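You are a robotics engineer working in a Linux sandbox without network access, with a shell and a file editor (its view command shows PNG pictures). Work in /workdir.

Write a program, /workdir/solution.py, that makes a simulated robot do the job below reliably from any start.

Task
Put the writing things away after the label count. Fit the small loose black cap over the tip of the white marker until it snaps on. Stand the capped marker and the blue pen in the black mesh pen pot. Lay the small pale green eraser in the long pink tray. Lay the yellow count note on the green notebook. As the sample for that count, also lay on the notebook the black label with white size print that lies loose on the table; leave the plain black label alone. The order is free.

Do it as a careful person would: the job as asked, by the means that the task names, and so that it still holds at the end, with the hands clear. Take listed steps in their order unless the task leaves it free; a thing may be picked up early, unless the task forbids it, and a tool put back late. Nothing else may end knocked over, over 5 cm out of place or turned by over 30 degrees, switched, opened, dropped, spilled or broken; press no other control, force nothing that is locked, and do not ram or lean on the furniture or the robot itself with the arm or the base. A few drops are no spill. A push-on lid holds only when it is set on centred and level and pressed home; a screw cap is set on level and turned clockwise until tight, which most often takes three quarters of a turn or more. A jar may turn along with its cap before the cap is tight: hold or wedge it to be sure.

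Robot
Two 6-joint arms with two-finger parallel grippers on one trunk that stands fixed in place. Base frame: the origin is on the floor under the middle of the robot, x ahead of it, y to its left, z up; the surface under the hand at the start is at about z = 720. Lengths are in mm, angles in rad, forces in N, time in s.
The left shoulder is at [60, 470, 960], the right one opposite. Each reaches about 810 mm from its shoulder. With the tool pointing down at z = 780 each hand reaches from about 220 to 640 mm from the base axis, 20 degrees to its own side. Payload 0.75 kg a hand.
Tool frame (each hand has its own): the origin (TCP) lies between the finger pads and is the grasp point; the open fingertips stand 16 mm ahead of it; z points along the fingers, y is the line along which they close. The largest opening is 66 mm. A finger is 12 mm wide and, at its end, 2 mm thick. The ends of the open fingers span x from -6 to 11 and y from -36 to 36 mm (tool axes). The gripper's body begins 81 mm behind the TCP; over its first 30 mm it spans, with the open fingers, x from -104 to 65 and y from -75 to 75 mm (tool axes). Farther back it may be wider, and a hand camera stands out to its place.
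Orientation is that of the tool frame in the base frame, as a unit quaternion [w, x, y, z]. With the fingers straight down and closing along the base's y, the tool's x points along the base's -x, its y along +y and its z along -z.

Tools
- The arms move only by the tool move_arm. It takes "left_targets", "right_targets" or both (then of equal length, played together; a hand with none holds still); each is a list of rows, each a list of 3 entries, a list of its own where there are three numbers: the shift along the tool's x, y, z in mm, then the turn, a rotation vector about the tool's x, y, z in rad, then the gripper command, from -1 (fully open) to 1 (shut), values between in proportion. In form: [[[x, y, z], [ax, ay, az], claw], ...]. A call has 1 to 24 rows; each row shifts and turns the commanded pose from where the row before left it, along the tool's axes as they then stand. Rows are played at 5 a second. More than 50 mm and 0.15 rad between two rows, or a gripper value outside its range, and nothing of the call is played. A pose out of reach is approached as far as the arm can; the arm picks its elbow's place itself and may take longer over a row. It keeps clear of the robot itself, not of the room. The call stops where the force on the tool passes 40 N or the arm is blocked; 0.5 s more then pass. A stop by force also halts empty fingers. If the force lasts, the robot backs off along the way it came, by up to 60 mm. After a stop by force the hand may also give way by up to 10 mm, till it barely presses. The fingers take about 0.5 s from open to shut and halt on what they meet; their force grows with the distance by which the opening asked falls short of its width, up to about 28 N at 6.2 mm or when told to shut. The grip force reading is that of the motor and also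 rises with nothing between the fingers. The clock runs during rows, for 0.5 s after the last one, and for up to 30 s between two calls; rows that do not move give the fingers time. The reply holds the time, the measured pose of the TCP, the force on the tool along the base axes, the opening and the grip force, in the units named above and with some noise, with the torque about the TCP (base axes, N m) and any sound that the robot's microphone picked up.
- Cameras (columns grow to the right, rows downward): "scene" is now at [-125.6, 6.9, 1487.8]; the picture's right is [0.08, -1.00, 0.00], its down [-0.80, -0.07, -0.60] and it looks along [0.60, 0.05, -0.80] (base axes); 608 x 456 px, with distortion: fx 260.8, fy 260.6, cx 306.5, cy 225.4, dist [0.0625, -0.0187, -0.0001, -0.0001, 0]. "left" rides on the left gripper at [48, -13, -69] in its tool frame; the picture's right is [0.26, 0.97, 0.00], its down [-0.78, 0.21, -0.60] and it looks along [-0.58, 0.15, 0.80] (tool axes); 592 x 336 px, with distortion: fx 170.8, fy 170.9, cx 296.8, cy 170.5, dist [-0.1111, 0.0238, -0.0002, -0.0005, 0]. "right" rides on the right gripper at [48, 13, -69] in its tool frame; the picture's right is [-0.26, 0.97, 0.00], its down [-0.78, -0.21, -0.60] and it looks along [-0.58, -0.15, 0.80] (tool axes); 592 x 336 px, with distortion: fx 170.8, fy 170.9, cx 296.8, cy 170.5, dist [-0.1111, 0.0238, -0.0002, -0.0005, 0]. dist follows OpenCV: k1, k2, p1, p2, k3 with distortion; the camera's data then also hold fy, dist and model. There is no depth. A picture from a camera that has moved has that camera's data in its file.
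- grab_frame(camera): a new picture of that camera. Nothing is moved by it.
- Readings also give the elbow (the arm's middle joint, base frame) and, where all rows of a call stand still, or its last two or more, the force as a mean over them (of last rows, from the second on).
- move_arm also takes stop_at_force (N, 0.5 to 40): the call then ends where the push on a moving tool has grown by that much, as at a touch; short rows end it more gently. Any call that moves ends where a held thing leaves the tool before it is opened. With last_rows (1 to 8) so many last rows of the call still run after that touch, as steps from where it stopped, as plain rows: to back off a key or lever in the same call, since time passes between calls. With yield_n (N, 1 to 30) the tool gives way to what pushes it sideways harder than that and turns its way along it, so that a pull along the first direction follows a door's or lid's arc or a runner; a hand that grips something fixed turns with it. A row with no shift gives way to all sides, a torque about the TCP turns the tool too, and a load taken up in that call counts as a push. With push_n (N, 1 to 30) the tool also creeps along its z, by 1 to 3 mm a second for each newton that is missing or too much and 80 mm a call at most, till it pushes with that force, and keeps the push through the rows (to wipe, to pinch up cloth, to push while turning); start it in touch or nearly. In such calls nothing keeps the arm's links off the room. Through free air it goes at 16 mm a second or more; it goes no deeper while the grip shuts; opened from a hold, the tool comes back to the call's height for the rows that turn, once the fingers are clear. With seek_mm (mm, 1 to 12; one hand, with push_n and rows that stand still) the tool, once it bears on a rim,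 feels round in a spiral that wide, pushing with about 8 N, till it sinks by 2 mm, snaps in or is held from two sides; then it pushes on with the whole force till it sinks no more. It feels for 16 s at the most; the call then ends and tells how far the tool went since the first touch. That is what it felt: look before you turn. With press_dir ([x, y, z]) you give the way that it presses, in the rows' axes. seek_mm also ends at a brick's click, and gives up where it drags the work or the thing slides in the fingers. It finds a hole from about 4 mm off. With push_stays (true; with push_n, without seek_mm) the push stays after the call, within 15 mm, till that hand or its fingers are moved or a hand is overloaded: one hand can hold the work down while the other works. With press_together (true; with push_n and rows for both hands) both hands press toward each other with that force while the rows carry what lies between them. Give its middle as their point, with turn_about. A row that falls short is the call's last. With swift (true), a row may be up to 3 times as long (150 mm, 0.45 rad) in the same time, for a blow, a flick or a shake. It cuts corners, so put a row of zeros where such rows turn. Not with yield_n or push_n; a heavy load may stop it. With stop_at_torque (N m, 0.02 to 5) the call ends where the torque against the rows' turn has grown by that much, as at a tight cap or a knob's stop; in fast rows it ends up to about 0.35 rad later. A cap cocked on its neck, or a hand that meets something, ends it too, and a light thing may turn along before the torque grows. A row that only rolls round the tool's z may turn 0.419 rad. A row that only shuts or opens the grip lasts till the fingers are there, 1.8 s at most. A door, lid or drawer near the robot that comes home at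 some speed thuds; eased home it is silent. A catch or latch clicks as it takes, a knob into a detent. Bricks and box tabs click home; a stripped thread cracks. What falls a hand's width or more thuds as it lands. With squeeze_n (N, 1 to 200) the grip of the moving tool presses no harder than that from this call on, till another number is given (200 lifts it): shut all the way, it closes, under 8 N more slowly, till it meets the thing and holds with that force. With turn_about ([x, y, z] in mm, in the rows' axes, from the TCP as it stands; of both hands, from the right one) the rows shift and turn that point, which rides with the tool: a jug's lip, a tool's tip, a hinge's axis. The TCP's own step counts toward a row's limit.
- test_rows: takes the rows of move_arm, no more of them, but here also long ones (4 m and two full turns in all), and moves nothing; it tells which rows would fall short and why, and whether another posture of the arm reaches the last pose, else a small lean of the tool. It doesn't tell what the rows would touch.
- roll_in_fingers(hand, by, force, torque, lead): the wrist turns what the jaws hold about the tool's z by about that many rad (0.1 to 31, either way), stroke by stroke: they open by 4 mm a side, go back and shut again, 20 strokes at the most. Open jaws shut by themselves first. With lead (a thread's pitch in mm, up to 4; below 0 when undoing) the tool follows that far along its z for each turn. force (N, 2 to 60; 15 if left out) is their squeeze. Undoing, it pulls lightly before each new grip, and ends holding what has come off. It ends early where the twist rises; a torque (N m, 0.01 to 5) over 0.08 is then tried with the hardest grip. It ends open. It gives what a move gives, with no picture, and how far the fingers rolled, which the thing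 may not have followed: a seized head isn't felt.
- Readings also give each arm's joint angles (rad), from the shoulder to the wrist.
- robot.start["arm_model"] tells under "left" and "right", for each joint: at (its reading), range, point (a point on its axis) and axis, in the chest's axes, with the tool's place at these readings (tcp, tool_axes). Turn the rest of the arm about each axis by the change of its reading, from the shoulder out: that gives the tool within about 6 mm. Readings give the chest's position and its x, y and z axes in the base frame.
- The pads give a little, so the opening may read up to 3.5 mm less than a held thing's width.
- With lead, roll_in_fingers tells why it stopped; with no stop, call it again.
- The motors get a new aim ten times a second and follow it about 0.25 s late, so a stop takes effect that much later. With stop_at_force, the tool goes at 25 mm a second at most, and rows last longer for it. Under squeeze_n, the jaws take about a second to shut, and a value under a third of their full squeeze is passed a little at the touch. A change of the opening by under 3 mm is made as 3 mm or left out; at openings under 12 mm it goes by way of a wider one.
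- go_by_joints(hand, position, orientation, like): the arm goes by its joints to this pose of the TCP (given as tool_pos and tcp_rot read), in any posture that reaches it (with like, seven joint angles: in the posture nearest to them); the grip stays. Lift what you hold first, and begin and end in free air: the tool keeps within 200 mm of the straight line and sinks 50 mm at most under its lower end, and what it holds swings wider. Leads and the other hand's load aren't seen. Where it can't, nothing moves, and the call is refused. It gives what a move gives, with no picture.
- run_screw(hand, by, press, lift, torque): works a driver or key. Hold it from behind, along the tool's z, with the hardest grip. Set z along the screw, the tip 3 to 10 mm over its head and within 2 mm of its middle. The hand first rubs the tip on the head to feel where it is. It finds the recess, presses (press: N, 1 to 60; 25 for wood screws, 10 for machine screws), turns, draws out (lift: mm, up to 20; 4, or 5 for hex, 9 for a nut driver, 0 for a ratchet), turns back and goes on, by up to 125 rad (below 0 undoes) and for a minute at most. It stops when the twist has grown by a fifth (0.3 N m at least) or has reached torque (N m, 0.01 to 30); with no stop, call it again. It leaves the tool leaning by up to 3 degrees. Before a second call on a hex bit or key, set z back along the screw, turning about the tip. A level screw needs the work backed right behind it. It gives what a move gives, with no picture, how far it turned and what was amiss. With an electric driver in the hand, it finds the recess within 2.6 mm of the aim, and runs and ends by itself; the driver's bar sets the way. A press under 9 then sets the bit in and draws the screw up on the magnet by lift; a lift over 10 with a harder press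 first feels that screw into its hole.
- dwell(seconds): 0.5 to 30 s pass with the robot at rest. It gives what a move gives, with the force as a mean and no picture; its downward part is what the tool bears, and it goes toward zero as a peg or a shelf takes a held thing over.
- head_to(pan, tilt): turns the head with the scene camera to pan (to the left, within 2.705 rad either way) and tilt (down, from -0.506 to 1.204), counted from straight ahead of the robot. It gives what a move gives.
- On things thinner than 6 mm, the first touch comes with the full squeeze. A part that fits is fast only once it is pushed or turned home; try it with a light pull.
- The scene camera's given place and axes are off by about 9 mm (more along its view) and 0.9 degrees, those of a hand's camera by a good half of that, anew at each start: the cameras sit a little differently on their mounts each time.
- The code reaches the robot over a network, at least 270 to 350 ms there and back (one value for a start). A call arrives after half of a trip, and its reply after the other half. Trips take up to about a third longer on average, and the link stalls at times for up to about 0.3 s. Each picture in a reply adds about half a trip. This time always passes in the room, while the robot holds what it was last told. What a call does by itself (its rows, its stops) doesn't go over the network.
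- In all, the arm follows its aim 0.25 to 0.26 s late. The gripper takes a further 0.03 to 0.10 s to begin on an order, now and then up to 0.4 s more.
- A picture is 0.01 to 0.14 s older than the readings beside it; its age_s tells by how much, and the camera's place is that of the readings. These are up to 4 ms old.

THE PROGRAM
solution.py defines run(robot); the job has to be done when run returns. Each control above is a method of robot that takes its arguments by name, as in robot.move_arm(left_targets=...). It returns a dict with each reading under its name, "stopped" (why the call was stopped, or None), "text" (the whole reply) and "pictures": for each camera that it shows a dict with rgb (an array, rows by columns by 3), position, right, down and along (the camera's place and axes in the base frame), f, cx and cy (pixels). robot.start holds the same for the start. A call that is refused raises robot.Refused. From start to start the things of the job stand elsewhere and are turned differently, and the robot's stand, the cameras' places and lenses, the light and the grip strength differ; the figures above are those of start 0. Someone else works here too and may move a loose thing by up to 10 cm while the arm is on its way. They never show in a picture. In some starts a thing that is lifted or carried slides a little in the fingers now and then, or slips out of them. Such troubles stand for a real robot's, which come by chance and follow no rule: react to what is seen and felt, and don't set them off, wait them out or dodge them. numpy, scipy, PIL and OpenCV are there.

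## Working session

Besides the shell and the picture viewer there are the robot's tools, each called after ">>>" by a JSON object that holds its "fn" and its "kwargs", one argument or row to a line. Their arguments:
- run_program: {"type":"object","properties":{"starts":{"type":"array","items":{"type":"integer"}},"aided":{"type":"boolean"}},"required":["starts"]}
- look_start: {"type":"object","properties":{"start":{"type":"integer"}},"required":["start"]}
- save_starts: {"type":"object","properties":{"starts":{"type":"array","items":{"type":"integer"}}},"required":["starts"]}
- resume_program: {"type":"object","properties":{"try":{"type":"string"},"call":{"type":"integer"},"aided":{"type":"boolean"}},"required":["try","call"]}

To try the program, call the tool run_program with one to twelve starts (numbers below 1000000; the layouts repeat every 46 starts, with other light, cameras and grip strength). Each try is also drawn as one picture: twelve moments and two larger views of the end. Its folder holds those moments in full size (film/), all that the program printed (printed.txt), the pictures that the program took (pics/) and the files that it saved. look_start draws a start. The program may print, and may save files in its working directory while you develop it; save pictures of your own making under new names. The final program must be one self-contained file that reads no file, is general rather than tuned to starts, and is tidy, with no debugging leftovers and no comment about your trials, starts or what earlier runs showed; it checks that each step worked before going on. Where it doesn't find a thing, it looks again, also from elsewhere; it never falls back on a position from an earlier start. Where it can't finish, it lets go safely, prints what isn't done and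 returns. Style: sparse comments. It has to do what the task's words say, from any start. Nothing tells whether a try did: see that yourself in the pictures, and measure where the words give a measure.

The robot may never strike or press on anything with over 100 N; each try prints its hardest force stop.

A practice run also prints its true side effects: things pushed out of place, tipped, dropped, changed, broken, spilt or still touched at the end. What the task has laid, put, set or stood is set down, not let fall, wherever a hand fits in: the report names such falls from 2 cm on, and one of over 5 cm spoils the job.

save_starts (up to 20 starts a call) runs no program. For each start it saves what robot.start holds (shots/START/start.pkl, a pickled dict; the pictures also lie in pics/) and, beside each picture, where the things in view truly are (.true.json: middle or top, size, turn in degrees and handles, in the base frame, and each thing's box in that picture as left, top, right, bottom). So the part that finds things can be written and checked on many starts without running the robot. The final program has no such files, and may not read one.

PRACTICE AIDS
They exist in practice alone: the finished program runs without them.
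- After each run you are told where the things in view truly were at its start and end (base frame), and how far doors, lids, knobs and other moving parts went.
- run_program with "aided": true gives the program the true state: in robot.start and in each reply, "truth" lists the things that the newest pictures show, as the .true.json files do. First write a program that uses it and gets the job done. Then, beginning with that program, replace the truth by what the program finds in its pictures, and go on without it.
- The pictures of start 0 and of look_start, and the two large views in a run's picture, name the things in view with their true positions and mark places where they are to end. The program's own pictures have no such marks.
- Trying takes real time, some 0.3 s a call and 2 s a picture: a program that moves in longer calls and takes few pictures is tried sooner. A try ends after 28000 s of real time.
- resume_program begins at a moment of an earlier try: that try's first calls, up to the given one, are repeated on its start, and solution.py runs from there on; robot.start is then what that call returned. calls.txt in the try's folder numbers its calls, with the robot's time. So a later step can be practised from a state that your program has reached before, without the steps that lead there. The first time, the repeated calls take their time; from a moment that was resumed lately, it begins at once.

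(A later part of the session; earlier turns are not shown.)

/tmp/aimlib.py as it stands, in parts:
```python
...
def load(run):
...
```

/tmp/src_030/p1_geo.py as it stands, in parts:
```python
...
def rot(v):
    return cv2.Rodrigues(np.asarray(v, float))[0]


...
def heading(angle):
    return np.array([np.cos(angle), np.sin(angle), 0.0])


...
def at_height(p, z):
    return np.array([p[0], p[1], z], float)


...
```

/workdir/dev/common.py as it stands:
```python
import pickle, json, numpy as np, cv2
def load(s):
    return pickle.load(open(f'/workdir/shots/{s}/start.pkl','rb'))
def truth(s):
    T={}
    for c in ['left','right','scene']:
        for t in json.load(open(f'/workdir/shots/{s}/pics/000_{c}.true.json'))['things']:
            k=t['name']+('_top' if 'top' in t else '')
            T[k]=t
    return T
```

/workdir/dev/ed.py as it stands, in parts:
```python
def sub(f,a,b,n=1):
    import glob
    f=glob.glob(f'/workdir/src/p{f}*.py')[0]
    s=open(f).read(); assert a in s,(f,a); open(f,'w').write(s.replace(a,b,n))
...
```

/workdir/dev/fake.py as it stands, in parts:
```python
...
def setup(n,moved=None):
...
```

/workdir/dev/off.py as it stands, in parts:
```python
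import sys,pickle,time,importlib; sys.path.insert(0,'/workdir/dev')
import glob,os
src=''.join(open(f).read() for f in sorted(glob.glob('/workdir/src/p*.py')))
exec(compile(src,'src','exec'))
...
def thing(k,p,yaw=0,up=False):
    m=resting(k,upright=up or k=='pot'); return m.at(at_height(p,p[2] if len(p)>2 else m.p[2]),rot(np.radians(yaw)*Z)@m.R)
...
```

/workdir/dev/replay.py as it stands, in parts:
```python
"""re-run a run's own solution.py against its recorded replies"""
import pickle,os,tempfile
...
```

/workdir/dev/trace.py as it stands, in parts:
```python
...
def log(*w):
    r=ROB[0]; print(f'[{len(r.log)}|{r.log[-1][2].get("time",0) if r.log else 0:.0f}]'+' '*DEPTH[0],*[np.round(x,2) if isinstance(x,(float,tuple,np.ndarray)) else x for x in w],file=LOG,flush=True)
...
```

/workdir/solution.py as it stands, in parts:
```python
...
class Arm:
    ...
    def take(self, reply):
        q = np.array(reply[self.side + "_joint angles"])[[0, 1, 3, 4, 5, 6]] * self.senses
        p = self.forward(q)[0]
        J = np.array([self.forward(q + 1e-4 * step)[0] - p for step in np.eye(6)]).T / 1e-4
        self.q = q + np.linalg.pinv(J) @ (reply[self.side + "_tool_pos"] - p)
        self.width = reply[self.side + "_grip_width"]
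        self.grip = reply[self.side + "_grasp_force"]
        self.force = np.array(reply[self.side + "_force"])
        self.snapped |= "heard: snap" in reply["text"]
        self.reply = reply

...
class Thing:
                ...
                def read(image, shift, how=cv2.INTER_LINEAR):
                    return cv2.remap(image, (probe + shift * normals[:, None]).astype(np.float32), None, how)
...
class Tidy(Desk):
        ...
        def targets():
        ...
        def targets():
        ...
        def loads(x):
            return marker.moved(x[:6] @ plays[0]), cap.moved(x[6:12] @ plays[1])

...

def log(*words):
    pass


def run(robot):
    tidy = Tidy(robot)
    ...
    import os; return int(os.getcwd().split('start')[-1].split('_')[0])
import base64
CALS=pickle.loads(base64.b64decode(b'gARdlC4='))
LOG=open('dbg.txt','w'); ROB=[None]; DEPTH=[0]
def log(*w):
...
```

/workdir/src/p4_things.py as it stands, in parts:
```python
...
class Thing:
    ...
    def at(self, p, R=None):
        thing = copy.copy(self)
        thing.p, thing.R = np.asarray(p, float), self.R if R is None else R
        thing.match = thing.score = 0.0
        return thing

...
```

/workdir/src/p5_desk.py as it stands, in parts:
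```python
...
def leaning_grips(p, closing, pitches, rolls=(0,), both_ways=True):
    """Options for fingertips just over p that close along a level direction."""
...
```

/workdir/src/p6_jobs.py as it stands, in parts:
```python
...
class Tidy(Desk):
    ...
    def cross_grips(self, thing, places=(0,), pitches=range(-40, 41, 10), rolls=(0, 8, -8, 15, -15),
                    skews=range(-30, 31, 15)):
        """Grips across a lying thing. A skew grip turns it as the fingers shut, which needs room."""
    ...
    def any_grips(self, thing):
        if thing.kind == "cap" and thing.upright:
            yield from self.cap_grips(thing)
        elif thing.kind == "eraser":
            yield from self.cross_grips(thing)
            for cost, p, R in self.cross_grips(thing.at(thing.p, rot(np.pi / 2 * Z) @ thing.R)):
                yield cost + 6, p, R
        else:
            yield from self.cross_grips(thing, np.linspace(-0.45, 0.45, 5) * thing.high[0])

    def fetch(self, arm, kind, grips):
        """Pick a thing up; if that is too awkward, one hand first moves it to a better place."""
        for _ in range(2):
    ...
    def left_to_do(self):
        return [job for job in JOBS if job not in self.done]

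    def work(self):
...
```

```bash
cd /workdir; cat src/p1_geo.py src/p3_calib.py; cat dev/full.py dev/trace.py dev/dbg.py; cat dev/ed.py
```

```text
"""Tidy the writing things after the label count.

Both arms are first calibrated against the table from their own pictures. All
poses are then true base-frame poses of the point between the fingertips.
"""
import collections
import contextlib
import copy
import functools
import itertools

import cv2
import numpy as np
from scipy.ndimage import map_coordinates
from scipy.optimize import least_squares
from scipy.spatial import cKDTree
from scipy.spatial.transform import Rotation

TABLE = 720.0
OPEN = 66.0
TIP = np.array([3.4, 0.0, 16.0])  # between the fingertips, in the tool frame
BODY = 97.0  # from the fingertips back to the gripper's body
X, Y, Z = np.eye(3)


class Trouble(Exception):
    """A step did not work out."""


class Blocked(Trouble):
    """A step is out of reach, or there is no room for it yet."""


# ---------------------------------------------------------------- geometry

def norm(v):
    return float(np.linalg.norm(v))


def unit(v):
    return np.asarray(v, float) / max(norm(v), 1e-9)


def rot(v):
    return cv2.Rodrigues(np.asarray(v, float))[0]


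def rotvec(R):
    return Rotation.from_matrix(R).as_rotvec()


def heading(angle):
    return np.array([np.cos(angle), np.sin(angle), 0.0])


def bearing(v):
    return float(np.arctan2(v[1], v[0]))


def level(v):
    return np.array([v[0], v[1], 0.0])


def at_height(p, z):
    return np.array([p[0], p[1], z], float)


def downward(yaw=0.0, lean=0.0, toward=0.0):
    """Fingers down, turned by yaw, then leaning to point toward a bearing."""
    return rot(lean * np.cross(heading(toward), Z)) @ rot(yaw * Z) @ np.diag([-1.0, 1.0, -1.0])


def frame(x, z):
    """Axes with the first along x and the last as near to z as can be."""
    y = unit(np.cross(z, x))
    return np.c_[unit(x), y, np.cross(unit(x), y)]


def corners(xs, ys, zs):
    return np.array(list(itertools.product(xs, ys, zs)), float)


def ramp(x, low, high):
    return np.clip((x - low) / (high - low), 0, 1)


def turn_onto(a, b):
    axis = np.cross(a, b)
    return rot(unit(axis) * np.arctan2(norm(axis), np.dot(a, b)))


class View:
    """A picture with its camera's lens and pose."""

    def __init__(self, pic):
        self.rgb = pic["rgb"]
        self.p = np.array(pic["position"], float)
        u, _, vt = np.linalg.svd(np.array([pic["right"], pic["down"], pic["along"]], float).T)
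        self.R = u @ vt
        self.f = np.array([pic["f"], pic.get("fy", pic["f"])], float)
        self.c = np.array([pic["cx"], pic["cy"]], float)
        self.dist = np.array(pic.get("dist", np.zeros(5)), float)
        self.clear = np.ones(self.rgb.shape[:2], np.uint8)

    def within(self, p, R):
        """The same picture, with its pose told in another frame."""
        view = copy.copy(self)
        view.p, view.R, view.colours, view.light = R.T @ (self.p - p), R.T @ self.R, self.colours, self.light
        return view

    def distort(self, n):
        k1, k2, p1, p2, k3 = self.dist
        x, y = n[..., 0], n[..., 1]
        r2 = x * x + y * y
        g = 1 + np.minimum(r2, 6) * (k1 + np.minimum(r2, 6) * (k2 + np.minimum(r2, 6) * k3))
        return np.stack([x * g + 2 * p1 * x * y + p2 * (r2 + 2 * x * x),
                         y * g + p1 * (r2 + 2 * y * y) + 2 * p2 * x * y], -1)

    def project(self, points):
        q = (np.asarray(points, float) - self.p) @ self.R
        n = np.clip(q[..., :2] / np.maximum(q[..., 2:], 1e-3), -20, 20)
        return self.distort(n) * self.f + self.c

    def ray(self, uv):
        t = (np.asarray(uv, float) - self.c) / self.f
        n = t.copy()
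        for _ in range(20):
            n += 0.8 * (t - self.distort(n))
        return np.concatenate([n, np.ones_like(n[..., :1])], -1) @ self.R.T

    def sample(self, points, image=None, how=cv2.INTER_LINEAR):
        uv = self.project(points).astype(np.float32)
        return cv2.remap(self.rgb if image is None else image, uv[..., 0], uv[..., 1], how)

    def sees(self, points):
        return self.sample(points, self.clear, cv2.INTER_NEAREST) > 0

    def hide(self, pieces):
        """Mask what these convex bodies cover."""
        covered = np.zeros_like(self.clear)
        for piece in pieces:
            piece = piece[(piece - self.p) @ self.R[:, 2] > 5]
            if len(piece) > 2:
                outline = cv2.convexHull(np.clip(self.project(piece), -9999, 9999).astype(np.int32))
                cv2.fillConvexPoly(covered, outline, 1)
        self.clear[grow(covered, 2)] = 0

    def light(self):
        """The picture, smoothed, in units of the wood's brightness."""
        rgb = cv2.GaussianBlur(self.rgb.astype(np.float32), (0, 0), 0.7)
        wood = rgb[woody(rgb)][:, 0]
        return rgb / np.float32(np.clip(np.percentile(wood, 65), 110, 210) if len(wood) > 500 else 155)

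    def colours(self):
        """How well each pixel fits each colour."""
        r, g, b = np.moveaxis(self.light + np.float32(0.02), -1, 0)
        u, v = np.log(g / r), np.log(b / g)
        dark = ramp(np.maximum(r, b) - 0.5 * np.clip(u, -0.5, 0), 0.66, 0.46)
        grey = ramp(u + v, -0.85, -0.5) * ramp(u, -0.5, -0.36) * ramp(g, 0.85, 0.62)
        glare = ramp(u, -0.16, -0.08)
        return {"white": ramp(u, -0.26, -0.14) * ramp(u, 0.12, 0.04) * ramp(v, -0.36, -0.2) * ramp(g, 0.45, 0.65),
                "yellow": ramp(u, -0.38, -0.26) * ramp(u, 0.2, 0.08) * ramp(v - 0.28 * glare, -0.5, -0.8),
                "green": ramp(u, 0.08, 0.22) * ramp(v, -0.18, -0.3),
                "teal": ramp(u, 0.2, 0.35) * ramp(v, -0.3, -0.2) * ramp(v, 0.2, 0.1),
                "mint": ramp(u, -0.06, 0.07) * ramp(u, 0.38, 0.28) * ramp(v, -0.36, -0.24)
                * ramp(v, 0.15, 0.05) * ramp(g, 0.4, 0.6),
                "blue": ramp(u, -0.25, -0.05) * ramp(v, 0.08, 0.25),
                "pink": ramp(u, -0.45, -0.62) * ramp(v, -0.15, 0.05),
                "black": np.maximum(dark, grey) * ramp(u, 0.3, 0.15),
                "wood": ramp(u, -0.2, -0.32) * ramp(v, -0.15, -0.3) * ramp(r, 0.2, 0.35)}


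def woody(rgb):
    r, g, b = np.moveaxis(rgb.astype(np.float32), -1, 0)
    return (r > 1.17 * g + 3) & (g > 1.06 * b) & (r > 35)


def grid(x0, x1, y0, y1, step, z=TABLE):
    x, y = np.meshgrid(np.arange(x0, x1, step), np.arange(y0, y1, step), indexing="ij")
    return np.stack([x, y, np.full(x.shape, float(z))], -1)


def disc(radius):
    return cv2.getStructuringElement(cv2.MORPH_ELLIPSE, (2 * int(radius) + 1,) * 2)


def grow(mask, radius):
    return cv2.dilate(mask.astype(np.uint8), disc(radius)) > 0


def shrink(mask, radius):
    return cv2.erode(mask.astype(np.uint8), disc(radius)) > 0


# ---------------------------------------------------------------- calibration

def finger_edges(width):
    """Straight silhouette edges of the fingers, in the fingertip frame."""
    for side in (-1, 1):
        def back(b):
            return np.array([-5.1 - 0.33 * b, side * (width / 2 + 0.09 * b), -b])

        def front(b):
            return np.array([5.1 + 0.21 * b, side * (width / 2 + 0.44 + 0.42 * b), -b])
        yield np.linspace(back(2), back(40), 16), -side
        yield np.linspace([-3.5, side * width / 2, 0], [3.5, side * width / 2, 0], 8), side
        yield np.linspace(front(4), front(24), 12), side


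def fit_mount(arm, views):
    """Find where the camera sits relative to the fingertips, from their outline."""
    image = np.mean([v.rgb[..., 0].astype(np.float32) - 0.5 * v.rgb[..., 2] for v in views], 0)
    image = cv2.GaussianBlur(image, (0, 0), 0.7)
    lens = View(arm.robot.start["pictures"][arm.side])
    p0, R0 = arm.given_mount[0] - TIP, arm.given_mount[1]
    edges = list(finger_edges(np.mean([v.width for v in views])))

    def outline(x):
        lens.p, lens.R = p0 + x[:3], rot(x[3:]) @ R0
        points, normals = [], []
        for edge, side in edges:
            uv = lens.project(edge)
            t = np.gradient(uv, axis=0)
            points.append(uv)
            normals.append(side * np.c_[t[:, 1], -t[:, 0]] / np.linalg.norm(t, axis=1)[:, None])
        return np.vstack(points), np.vstack(normals)

    def brightness(uv):
        return map_coordinates(image, [uv[..., 1], uv[..., 0]], order=1)

    def contrast(x):
        uv, n = outline(np.r_[x, 0, 0, 0])
        return np.sum(brightness(uv + 3 * n) - brightness(uv - 3 * n))

    x = np.r_[max(corners(range(-22, 23, 2), range(-20, 21, 2), range(-27, 28, 3)), key=contrast), 0.0, 0.0, 0.0]
    for reach in (5, 3, 2):
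        uv, n = outline(x)
        probe = uv[:, None] + np.arange(-reach, reach + 0.1, 0.1)[None, :, None] * n[:, None]
        rise = brightness(probe + 0.6 * n[:, None]) - brightness(probe - 0.6 * n[:, None])
        seen = probe[np.arange(len(uv)), rise.argmax(1)]

        def misfit(x):
            uv, n = outline(x)
            return np.r_[((uv - seen) * n).sum(1), x[3:] / 0.012]
        x = least_squares(misfit, x, loss="cauchy", f_scale=reach / 4).x
    arm.mount = p0 + x[:3], rot(x[3:]) @ R0


def table_texture(view, points, step):
    """Band-passed top view of the table, and where it can be trusted."""
    rgb = view.sample(points)
    smooth = cv2.GaussianBlur(rgb, (0, 0), 1).astype(np.float32)
    wood = woody(smooth)
    ok = view.sees(points) & (view.p[2] - TABLE > 0.42 * np.linalg.norm(points - view.p, axis=-1))
    if step < 2.5:
        wood |= smooth[..., 1] > 2 * smooth[..., 2] + 40
        raised = (smooth[..., 2] > smooth[..., 0] + 15) | (smooth.min(-1) > 1.3 * np.median(smooth[wood & ok][:, 0]))
        raised = grow(shrink(raised, 2 / step), 14 / step)
        ok &= shrink(grow(wood & ok, 9 / step), 12 / step) & ~raised
    weight = ok.astype(np.float32)
    log = np.log(rgb.astype(np.float32) + 15) * weight[..., None]

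    def blurred(sigma):
        return cv2.GaussianBlur(log, (0, 0), sigma) / (cv2.GaussianBlur(weight, (0, 0), sigma)[..., None] + 1e-4)
    if step < 2:
        return (blurred(0.9) - blurred(4))[..., :2].mean(-1) * weight, ok, wood
    return (blurred(0.9) - blurred(8)) * weight[..., None], ok, wood


def match_views(views, step, half, reach, least):
    """Pairs of rays that see the same patch of the table."""
    points = grid(130, 680, -540, 420, step)
    maps = [table_texture(v, points, step) for v in views]
    size = (2 * half + 1,) * 2
    usable = [(cv2.blur(ok.astype(np.float32), size) > 0.97) & (cv2.blur(wood.astype(np.float32), size) > 0.4)
              & (step > 2 or hasattr(v, "arm")) for v, (_, ok, wood) in zip(views, maps)]
    rng, pairs, m = np.random.default_rng(0), [], half + reach
    for a, b in itertools.product(range(m, points.shape[0] - m, half), range(m, points.shape[1] - m, half)):
        seen = list(rng.permutation([k for k, u in enumerate(usable) if u[a, b]]))
        for i, j in zip(seen, seen[1:] + seen[:1]):
            patch = maps[i][0][a - half:a + half + 1, b - half:b + half + 1]
            if i == j or (step > 2.5 and patch.std() < 0.08):
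                continue
            s = cv2.matchTemplate(maps[j][0][a - m:a + m + 1, b - m:b + m + 1], patch, cv2.TM_CCOEFF_NORMED)
            _, top, _, (v, u) = cv2.minMaxLoc(s)
            if top < least or not (0 < u < 2 * reach and 0 < v < 2 * reach):
                continue
            s = s[u - 1:u + 2, v - 1:v + 2].astype(float)
            mixed = (s[2, 0] + s[0, 2] - s[2, 2] - s[0, 0]) / 4
            curve = np.array([[2 * top - s[2, 1] - s[0, 1], mixed], [mixed, 2 * top - s[1, 2] - s[1, 0]]])
            sharp, axes = np.linalg.eigh(curve)
            if sharp[0] > 1e-4:
                fine = np.clip(np.linalg.solve(curve, [(s[2, 1] - s[0, 1]) / 2, (s[1, 2] - s[1, 0]) / 2]), -1, 1)
                there = points[a, b] + step * np.r_[fine + [u - reach, v - reach], 0]
                weight = (axes * np.sqrt(sharp / (1.02 - top))) @ axes.T / step * (1 if step > 2 else 3)
                pairs.append((i, j, (points[a, b] - views[i].p) @ views[i].R,
                              (there - views[j].p) @ views[j].R, weight))
    return [np.array(column) for column in zip(*pairs)]


def table_hits(p, R, rays):
    """Where camera rays meet the table, and how that changes with the camera's pose."""
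    d = np.einsum("nij,nj->ni", R, rays)
    v = d * ((TABLE - p[:, 2]) / d[:, 2])[:, None]
    change = np.concatenate([np.tile(np.eye(3), (len(v), 1, 1)),
                             np.stack([np.cross(axis, v) for axis in np.eye(3)], -1)], -1)
    return (p + v)[:, :2], change[:, :2] - (d[:, :2] / d[:, 2:])[:, :, None] * change[:, 2:]


def calibrate(arms, views):
    """Fit both arms' errors and the head camera's pose so that all pictures of the table agree."""
    n, k = len(views), len(Arm.SPREAD)
    fixed = [(v.p, v.R) for v in views]
    own = [[0.35] * 3 + [0.0012] * 3 if hasattr(v, "arm") else [9.0] * 3 + [0.015] * 3 for v in views]
    spread = np.r_[Arm.SPREAD, Arm.SPREAD, np.ravel(own)]
    x = np.r_[arms[0].errors, arms[1].errors, np.zeros(6 * n)]

    def place():
        chain = np.zeros((6 * n, len(x)))
        chain[:, 2 * k:] = np.eye(6 * n)
        for i, view in enumerate(views):
            p, R = fixed[i]
            if hasattr(view, "arm"):
                first = k * arms.index(view.arm)
                p, R = view.arm.camera(view.q, x[first:first + k])
                for j in range(k):
                    p1, R1 = view.arm.camera(view.q, x[first:first + k] + 1e-4 * np.eye(k)[j])
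                    chain[6 * i:6 * i + 6, first + j] = np.r_[p1 - p, cv2.Rodrigues(R1 @ R.T)[0].ravel()] / 1e-4
            shift = x[2 * k + 6 * i:2 * k + 6 * i + 6]
            view.p, view.R = p + shift[:3], rot(shift[3:]) @ R
        return chain

    place()
    for stage in ((3, 10, 16, 0.6), (3, 10, 7, 0.6), (2.1, 10, 5, 0.6), (1.3, 13, 5, 0.5), (1.1, 14, 3, 0.5)):
        pairs = match_views(views, *stage)
        if not pairs or len(pairs[0]) < 40:
            raise Trouble("too little of the table was seen")
        i, j, ray_i, ray_j, weight = pairs
        for _ in range(12):
            chain = place()
            p, R = np.array([v.p for v in views]), np.array([v.R for v in views])
            (hit_i, d_i), (hit_j, d_j) = table_hits(p[i], R[i], ray_i), table_hits(p[j], R[j], ray_j)
            r = np.einsum("nab,nb->na", weight, hit_i - hit_j)
            size = np.linalg.norm(r, axis=1)
            scale = max(1.0, 1.5 * np.median(size))
            w = 1 / np.sqrt(scale ** 2 + size ** 2)
            J = np.zeros((len(i), 2, n, 6))
            J[np.arange(len(i)), :, i], J[np.arange(len(i)), :, j] = weight @ d_i, -weight @ d_j
            for m in (i, j):  # lowering the cameras must not pass for a better fit
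                J[np.arange(len(i)), :, m, 2] -= r / (p[i, 2] + p[j, 2] - 2 * TABLE)[:, None]
            J = (J * w[:, None, None, None]).reshape(-1, 6 * n)
            x = x - np.linalg.solve(chain.T @ (J.T @ J) @ chain + np.diag(spread ** -2.0),
                                    chain.T @ (J.T @ (r * w[:, None]).ravel()) + x / spread ** 2)
        place()
    arms[0].errors, arms[1].errors = x[:k], x[k:2 * k]
    return float(np.median(size)), len(size)


#TRACE
run0=run
def run(robot):
    ROB[0]=robot=Rec(robot)
    try: run0(robot)
    finally: robot.dump()
_cal=calibrate
def calibrate(arms,views):
    r=_cal(arms,views); log('calib',r)
    pickle.dump({**{a.side:(a.errors,a.mount) for a in arms},'scene':(views[0].p,views[0].R)},open('cal.pkl','wb')); return r
LOG=open('dbg.txt','w'); ROB=[None]; DEPTH=[0]
def log(*w):
    r=ROB[0]; print(f'[{len(r.log)}|{r.log[-1][2].get("time",0) if r.log else 0:.0f}]'+' '*DEPTH[0],*[np.round(x,2) if isinstance(x,(float,tuple,np.ndarray)) else x for x in w],file=LOG,flush=True)
def desc(t):
    if t is None: return 'None'
    s=f'{t.kind} {t.p} yaw {np.degrees(bearing(t.axis)):.0f} up {np.degrees(np.arcsin(np.clip(t.axis[2],-1,1))):.0f} m {t.match:.2f}'
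    n=NAMES.get(t.kind.split()[-1]); T=ROB[0].truth
    return s+(f' true {T[n]["centre"]}' if n in T else '')
def wrap(cls,name,pre=None,post=None):
    f=getattr(cls,name)
    def g(s,*a,**k):
        if pre: pre(s,*a,**k)
        DEPTH[0]+=1
        try: r=f(s,*a,**k)
        except Exception as e:
            if pre: log('!!',name,type(e).__name__,e)
            raise
        finally: DEPTH[0]-=1
        if post: post(s,r,*a,**k)
        return r
    setattr(cls,name,g)
def lean(a): return f'{a.side} p {a.pose()[0]} lean {np.degrees(np.arccos(min(1,-a.pose()[1][2,2]))):.0f} w {a.width} g {a.grip} F {a.force}'
wrap(Tidy,'take_stock',lambda s,*a,**k:log('take_stock'),lambda s,r,*a,**k:[log('  ',desc(t),'DONE'*(n in s.done)) for n,t in s.things.items()])
wrap(Tidy,'refind',None,lambda s,r,kind,*a,**k:log('refind',r,desc(s.things[kind])))
wrap(Tidy,'pick',lambda s,a,k,*x:log('pick',a.side,k),lambda s,r,a,*x:log('picked',lean(a)))
wrap(Tidy,'lower',None,lambda s,r,a,p,*x:log('lowered',lean(a),'miss',a.pose()[0]-p))
wrap(Tidy,'set_down',lambda s,a,*x,**k:log('set_down',a.side,a.load.kind),lambda s,r,a,*x,**k:log('set',lean(a)))
wrap(Tidy,'sight_load',None,lambda s,r,a,*x,**k:log('sight',a.side,r,'in hand',a.load.p,np.round(a.load.axis,3).tolist(),desc(a.held())))
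wrap(Tidy,'holding',None,lambda s,r,a:log('holding',a.side,r,a.width))
wrap(Tidy,'confirm',lambda s,k,a:log('confirm',k),lambda s,r,k,a:log('confirmed',desc(s.things[k])))
for n in('slide','meet','hand_over','try_cap','slide_cap_on','recover','withdraw'):
    wrap(Tidy,n,lambda s,*a,n=n,**k:log(n))
wrap(Arm,'send',None,lambda s,r,*a,**k:[log('STOP',s.side,r)] if r else [log('heard',l) for l in s.reply['text'].split('\n') if 'heard' in l])
import pickle
np.set_printoptions(precision=1,suppress=True,linewidth=200)
def TT(rep):
    return {x['name']+('_top' if 'top' in x else ''):x for x in rep['truth']}
class Rec:
    """records pictures and readings"""
    def __init__(s,r): s._r=r; s.start=r.start; s.Refused=r.Refused; s.log=[]; s.truth=TT(r.start) if 'truth' in r.start else {}
    def __getattr__(s,n):
        def f(**kw):
            rep=getattr(s._r,n)(**kw); s.log.append((n,kw,dict(rep)))
            if rep.get('truth'): s.truth.update(TT(rep))
            return rep
        return f
    def dump(s): pickle.dump(dict(start=dict(s.start),log=s.log),open('log.pkl','wb'))
def loadcal(robot,A):
    c=min(CALS,key=lambda c:norm(np.array(c[0])-robot.start['left_tool_pos']))[1]
    for s,a in A.items(): a.errors,a.mount=c[s]
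    return c
def st(a,tag=''):
    p,R=a.pose(); g,G=a.pose(a.goal)
    ex=[l for l in a.reply['text'].split('\n') if not l.startswith(('time','left_','right_','chest','head','left joints','right joints'))]
    print(tag,a.side[0],'t',a.reply['time'],'p',p,'err',p-g,np.degrees(rotvec(R@G.T)),'F',a.force,'w',a.width,a.grip,*ex)
def tr(robot,n):
    t=robot.truth[n]; print('   ',n,t['centre'],t.get('own_corners',''),t.get('lies_open',''),t.get('tilt',''),t.get('top_z',''))
def sheet(robot,a,n,tag=''):
    a.look(); t=robot.truth[n]; c=np.array(t['own_corners']); e=[norm(c[i]-c[i-1]) for i in range(4)]
    print('   ',tag,t['centre'],'edges',np.array(e),'open',t['lies_open'],'top',t['top_z'],'w',a.width,a.grip)
    k=int(np.argmax(e)); return c.mean(0),bearing(c[k]-c[k-1])
NAMES={'marker':'marker pen','pen':'pen','cap':'marker cap','pot':'pen pot','eraser':'eraser','note':'count note','label':'lone size label','notebook':'notebook','tray':'long pink tray'}
def quick(robot,cls,only=None):
    """desk with stored calibration and true places"""
    d=cls(robot); c=loadcal(robot,{'left':d.left,'right':d.right}); T=robot.truth; d.G=c['gauge']
    for k,n in NAMES.items():
        t=c['truth'][n]; m=resting(k,upright=k in('cap','pot'))
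        d.things[k]=m.at(at_height(t['centre']+d.G,m.p[2]),rot(np.radians(t.get('yaw',20)+{'marker':90,'pen':180}.get(k,0))*Z)@m.R)
    d.near=d.things['note'].p[0]-270; d.back=d.near+325; d.end=500
    d.fence(d.things['note'].p[1]-180)
    return d
def snum(robot): 
    import os; return int(os.getcwd().split('start')[-1].split('_')[0])
def sub(f,a,b,n=1):
    import glob
    f=glob.glob(f'/workdir/src/p{f}*.py')[0]
    s=open(f).read(); assert a in s,(f,a); open(f,'w').write(s.replace(a,b,n))
def cut(f,a,b,new):
    """replace from the start of a up to the start of b"""
    import glob
    f=glob.glob(f'/workdir/src/p{f}*.py')[0]
    s=open(f).read(); i=s.index(a); j=s.index(b,i+1); open(f,'w').write(s[:i]+new+s[j:])
```

```bash
cd /workdir; cp -r src /tmp/src_031pre; cat > /tmp/e7.py <<'EOF'
import sys; sys.path.insert(0,'/workdir/dev')
from ed import *
sub(6,'''            for cost, p, R in self.cross_grips(thing.at(thing.p, rot(np.pi / 2 * Z) @ thing.R)):
                yield cost + 6, p, R
''','''            for cost, p, R in self.cross_grips(thing.at(thing.p, rot(np.pi / 2 * Z) @ thing.R)):
                yield cost + 6, p, R
            for yaw in np.radians(range(0, 180, 10)):  # where it is hemmed in, any way round will do
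                for cost, p, R in leaning_grips(at_height(thing.p, thing.bottom + 1.7), heading(yaw),
                                                range(-50, 51, 5), (0, 8, -8, 15, -15)):
                    yield cost + 30, p, R
''')
EOF
python3 /tmp/e7.py; cd dev; cat > /tmp/er2.py <<'EOF'
import sys; sys.path.insert(0,'/workdir/dev')
from fake import *
def case(n,p,yaw):
    d=setup(n); e=d.things['eraser']; d.things['eraser']=e=e.at(at_height(p,e.p[2]),rot(np.radians(yaw)*Z)); return d,e
for c in (28,(202.5,-264.5),53),(28,(206,-264),53),(38,(217,-302),-33),(17,(234,-275),175),(38,(247,-303),-47):
    d,e=case(*c); t=time.time()
    try: d.work()
    except Exception as ex: traceback.print_exc(limit=-3)
    print(c,*d.ev,'LEFT' if d.left_to_do() else '',*d.left_to_do(),round(time.time()-t),flush=True)
EOF
OMP_NUM_THREADS=1 timeout 550 python3 /tmp/er2.py 2>&1 | cut -c1-260 | tail -40
```

```text
(28, (202.5, -264.5), 53) r:eras(p-35 r0 s-73 g3) eras! slide l:labe(p0 r0 s90 g25) labe! l:mark(p20 r0 s0 g27) r:cap(p0 r0 s0 g17) capp! l:pen(p0 r0 s0 g32) pen! slide l:note(p0 r0 s90 g32) note!  60
(28, (206, -264), 53) r:eras(p-35 r0 s-83 g3) eras! slide l:labe(p0 r0 s90 g25) labe! l:mark(p20 r0 s0 g27) r:cap(p0 r0 s0 g17) capp! l:pen(p0 r0 s0 g32) pen! slide l:note(p0 r0 s90 g32) note!  59
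eraser: no room or reach for the right hand
eraser: no room or reach for the right hand
eraser: no room or reach for the right hand
eraser: no room or reach for the right hand
eraser: no room or reach for the right hand
(38, (217, -302), -33) slide l:labe(p0 r0 s90 g32) labe! l:mark(p0 r0 s0 g31) r:cap(p0 r0 s0 g45) capp! l:pen(p0 r0 s-0 g32) pen! l:note(p0 r0 s0 g17) note! LEFT eraser 379
```

```bash
cd /workdir; cat > /tmp/e8.py <<'EOF'
import sys; sys.path.insert(0,'/workdir/dev')
from ed import *
sub(6,"range(-50, 51, 5), (0, 8, -8, 15, -15)):","range(-50, 51, 5), (0, 10, -10)):")
sub(3,"    return float(np.median(size)), len(size)\n","")
sub(2,'''        self.grip = reply[self.side + "_grasp_force"]
        self.force = np.array(reply[self.side + "_force"])
''','')
EOF
python3 /tmp/e8.py
sed -i 's/g {a.grip} F {a.force}/g {a.reply[a.side+"_grasp_force"]} F {a.reply[a.side+"_force"]}/' dev/trace.py
cat > dev/mk.py <<'EOF'
import sys,glob,pickle,base64,os,re
# mk.py [test file] [calibration runs...]; with no arguments the final program, without the log calls
s=''.join(open(f).read() for f in sorted(glob.glob('/workdir/src/p*.py')))
if len(sys.argv)>1:
    s+=open('/workdir/dev/dbg.py').read()
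    C=[]
    for r in sys.argv[2:]:
        C.append((pickle.load(open(f'/workdir/runs/{r}/log.pkl','rb'))['start']['left_tool_pos'],pickle.load(open(f'/workdir/dev/{r}.cal','rb'))))
    s+=f"import base64\nCALS=pickle.loads(base64.b64decode({base64.b64encode(pickle.dumps(C))!r}))\n"
    s+=open(sys.argv[1]).read().replace('#TRACE',open('/workdir/dev/trace.py').read())
else:
    s=s.replace('def log(*words):\n    pass\n\n\n','')
    s=re.sub(r'(?m)^ +log\(.*\)\n','',s)
    compile(s,'solution.py','exec')
open('/workdir/solution.py','w').write(s.rstrip()+'\n')
EOF
python3 dev/mk.py; wc solution.py; grep -n "log" solution.py; awk 'length>120{print FILENAME":"FNR": "length}' src/*.py
python3 -m pyflakes solution.py 2>&1 | head; python3 - <<'EOF'
import ast,re,collections
s=open('/workdir/solution.py').read(); t=ast.parse(s)
names=[n.name for n in ast.walk(t) if isinstance(n,(ast.FunctionDef,ast.ClassDef))]
names+=[x.id for n in t.body if isinstance(n,ast.Assign) for x in ast.walk(n.targets[0]) if isinstance(x,ast.Name)]
for n in set(names):
    if len(re.findall(r'\b'+n+r'\b',s))<2: print('unused',n)
# attributes only stored
st=collections.Counter(); ld=collections.Counter()
for n in ast.walk(t):
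    if isinstance(n,ast.Attribute): (st if isinstance(n.ctx,ast.Store) else ld)[n.attr]+=1
print([a for a in st if not ld[a]])
for f in ast.walk(t):
    if isinstance(f,ast.FunctionDef):
        used={x.id for x in ast.walk(f) if isinstance(x,ast.Name) and isinstance(x.ctx,ast.Load)}
        for a in f.args.args:
            if a.arg not in used: print('arg',f.name,a.arg)
        for x in ast.walk(f):
            if isinstance(x,ast.Name) and isinstance(x.ctx,ast.Store) and x.id not in used and x.id!='_': print('local',f.name,x.id)
        for a,d in zip(f.args.args[::-1],f.args.defaults[::-1]):
            print('default',f.name,a.arg,len(re.findall(r'\b'+a.arg+'=',s))-1,end='; ')
EOF
```

```text
 1956 11329 92889 solution.py
159:        u, v = np.log(g / r), np.log(b / g)
567:    log = np.log(rgb.astype(np.float32) + 15) * weight[..., None]
570:        return cv2.GaussianBlur(log, (0, 0), sigma) / (cv2.GaussianBlur(weight, (0, 0), sigma)[..., None] + 1e-4)
src/p6_jobs.py:341: 123
src/p6_jobs.py:590: 123
python3.13: No module named pyflakes
unused ray
[]
default downward toward 0; default downward lean 0; default downward yaw 0; default grid z 0; default finger_pieces length 0; default top_view unseen 0; default search others 0; default resting upright 4; default resting floor 1; default best_views count 0; default leaning_grips both_ways 2; default leaning_grips rolls 1; default play sideways 0; default slipped slides 0; default sample how 1; default sample image 0; default inverse near 1; default pose errors 1; default pose q 2; default solve spare 1; default solve near 1; default camera errors 1; default camera q 2; default held q 2; default send openings 0; default follow push 4; default follow rest 3; default between turn 0; default between step 20; default straight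 start 0; default straight step 20; default straight R 3; default line step 20; default line R 3; default settle roll 1; default settle slack 2; default settle tries 4; default settle within 1; default press steps 6; default lift_off height 0; default fingers rest 3; default fingers steps 6; default __init__ parts 1; default __init__ R 3; default at R 3; default fit reaches 0; default fit freedom 0; default look focus 0; default look arm 0; default mask depth 0; arg swing self
default obstacles ignore 7; default clearance bare 2; default clearance alone 3; default clearance ignore 7; default choose via 6; default choose ignore 7; default travel ignore 7; arg check self
default check why 0; default find ignore 7; default find upright 4; default find floor 1; default find area 0; default refind within 1; default approach via 6; default approach rise 2; default lower last 0; default take_stock views 0; default on_notebook margin 0; arg holding self
arg nip self
arg between_fingers self
arg touch_down self
arg release_width self
default set_down rise 2; default set_down onto 0; arg sight_load self
default spots step 20; default gap ignore 7; default lay_down tilts 3; default lay_down for_arm 0; default cross_grips skews 1; default cross_grips rolls 1; default cross_grips pitches 0; default cross_grips places 0; default line_up step 20; default move_both steps 6; local sight_both match
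default to_go joints 0; default close_in steer 1; default recover tilts 3; default read how 1; 
```

```bash
cd /workdir; grep -n "travel(" src/*.py; grep -n "settle(" src/*.py; grep -n "sight_load(" src/*.py; grep -n "\.press(\|\.fingers(" src/*.py | head -40; sed -n '341p;590p' src/p6_jobs.py; grep -n "\.ray(" dev/*.py | head -5; sed -n 1,15p dev/off.py
```

```text
src/p5_desk.py:143:    def travel(self, arm, p, R, ignore=(), **options):
src/p5_desk.py:181:        self.travel(arm, p, R)
src/p5_desk.py:226:            self.travel(arm, p + rise * Z, R)
src/p6_jobs.py:91:                    self.travel(arm, *self.choose(arm, options, arm.width, via=[Z]))
src/p6_jobs.py:247:            self.travel(arm, p + rise * Z, R)
src/p6_jobs.py:532:                self.travel(left, *self.choose(left, options, OPEN * 0.6, via=[-20 * axis]))
src/p6_jobs.py:537:                self.travel(right, p + 80 * axis, R)
src/p2_arm.py:254:    def settle(self, within=0.8, tries=4, slack=Z, roll=0.03):
src/p5_desk.py:235:        arm.settle(1.0)
src/p5_desk.py:237:        arm.settle(1.0, tries=2)
src/p6_jobs.py:222:        arm.settle(2.0, roll=0.005)
src/p6_jobs.py:262:                    arm.settle(2.0, tries=2)
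src/p6_jobs.py:269:        arm.settle(1.5, tries=2)
src/p6_jobs.py:533:                left.settle(2.0, tries=1)
src/p6_jobs.py:727:                right.settle(1.0, slack=left.held().axis)
src/p6_jobs.py:730:            right.settle(0.8, slack=left.held().axis)
src/p6_jobs.py:254:                    self.sight_load(arm, views)
src/p6_jobs.py:290:    def sight_load(self, arm, views):
src/p6_jobs.py:534:                self.sight_load(left, [self.look(left)])
src/p6_jobs.py:728:                self.sight_load(left, self.look_between())
src/p6_jobs.py:762:        self.sight_load(right, [self.look(arm) for arm in self.arms])
src/p6_jobs.py:181:            arm.fingers(0)
src/p6_jobs.py:199:        arm.fingers(PICK_WIDTH[kind], steps=3)
src/p6_jobs.py:208:                arm.fingers(opening, steps=2 if arm.width > opening + 6 else 1)
src/p6_jobs.py:223:        arm.press(-7 * Z)
src/p6_jobs.py:274:        arm.fingers(width, steps=3)
src/p6_jobs.py:451:                arm.press(-7 * Z)
src/p6_jobs.py:714:        arm.fingers(40)
src/p6_jobs.py:731:            right.fingers(0)
src/p6_jobs.py:777:                    arm.fingers(max(arm.width, 30))
            shaft = p + np.linspace(thing.low[0] - place, thing.high[0] - place, 9)[:, None] * (rot(skew * Z) @ thing.axis)
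        best = max((self.fit_both(views, guess, cap) for guess in slipped(marker, np.linspace(-0.24, 0.24, 7))), key=merit)
dev/geo.py:26:        d=s.ray(uv); return s.p+d*((z-s.p[2])/d[...,2:])
import sys,pickle,time,importlib; sys.path.insert(0,'/workdir/dev')
import glob,os
src=''.join(open(f).read() for f in sorted(glob.glob('/workdir/src/p*.py')))
exec(compile(src,'src','exec'))
np.set_printoptions(precision=1,suppress=True,linewidth=200)
class Replay:
    def __init__(s,run):
        D=pickle.load(open(f'/workdir/runs/{run}/log.pkl','rb')); s.start=D['start']; s.log=D['log']; s.truth={}
        for rep in [s.start]+[l[2] for l in s.log]:
            for t in rep.get('truth') or []: s.truth.setdefault(t['name']+('_top' if 'top' in t else ''),t)
    def grab_frame(s,camera): return s.cur
    def views(s,arms):
        out=[]
        for n,kw,rep in s.log:
            if n=='grab_frame':
```

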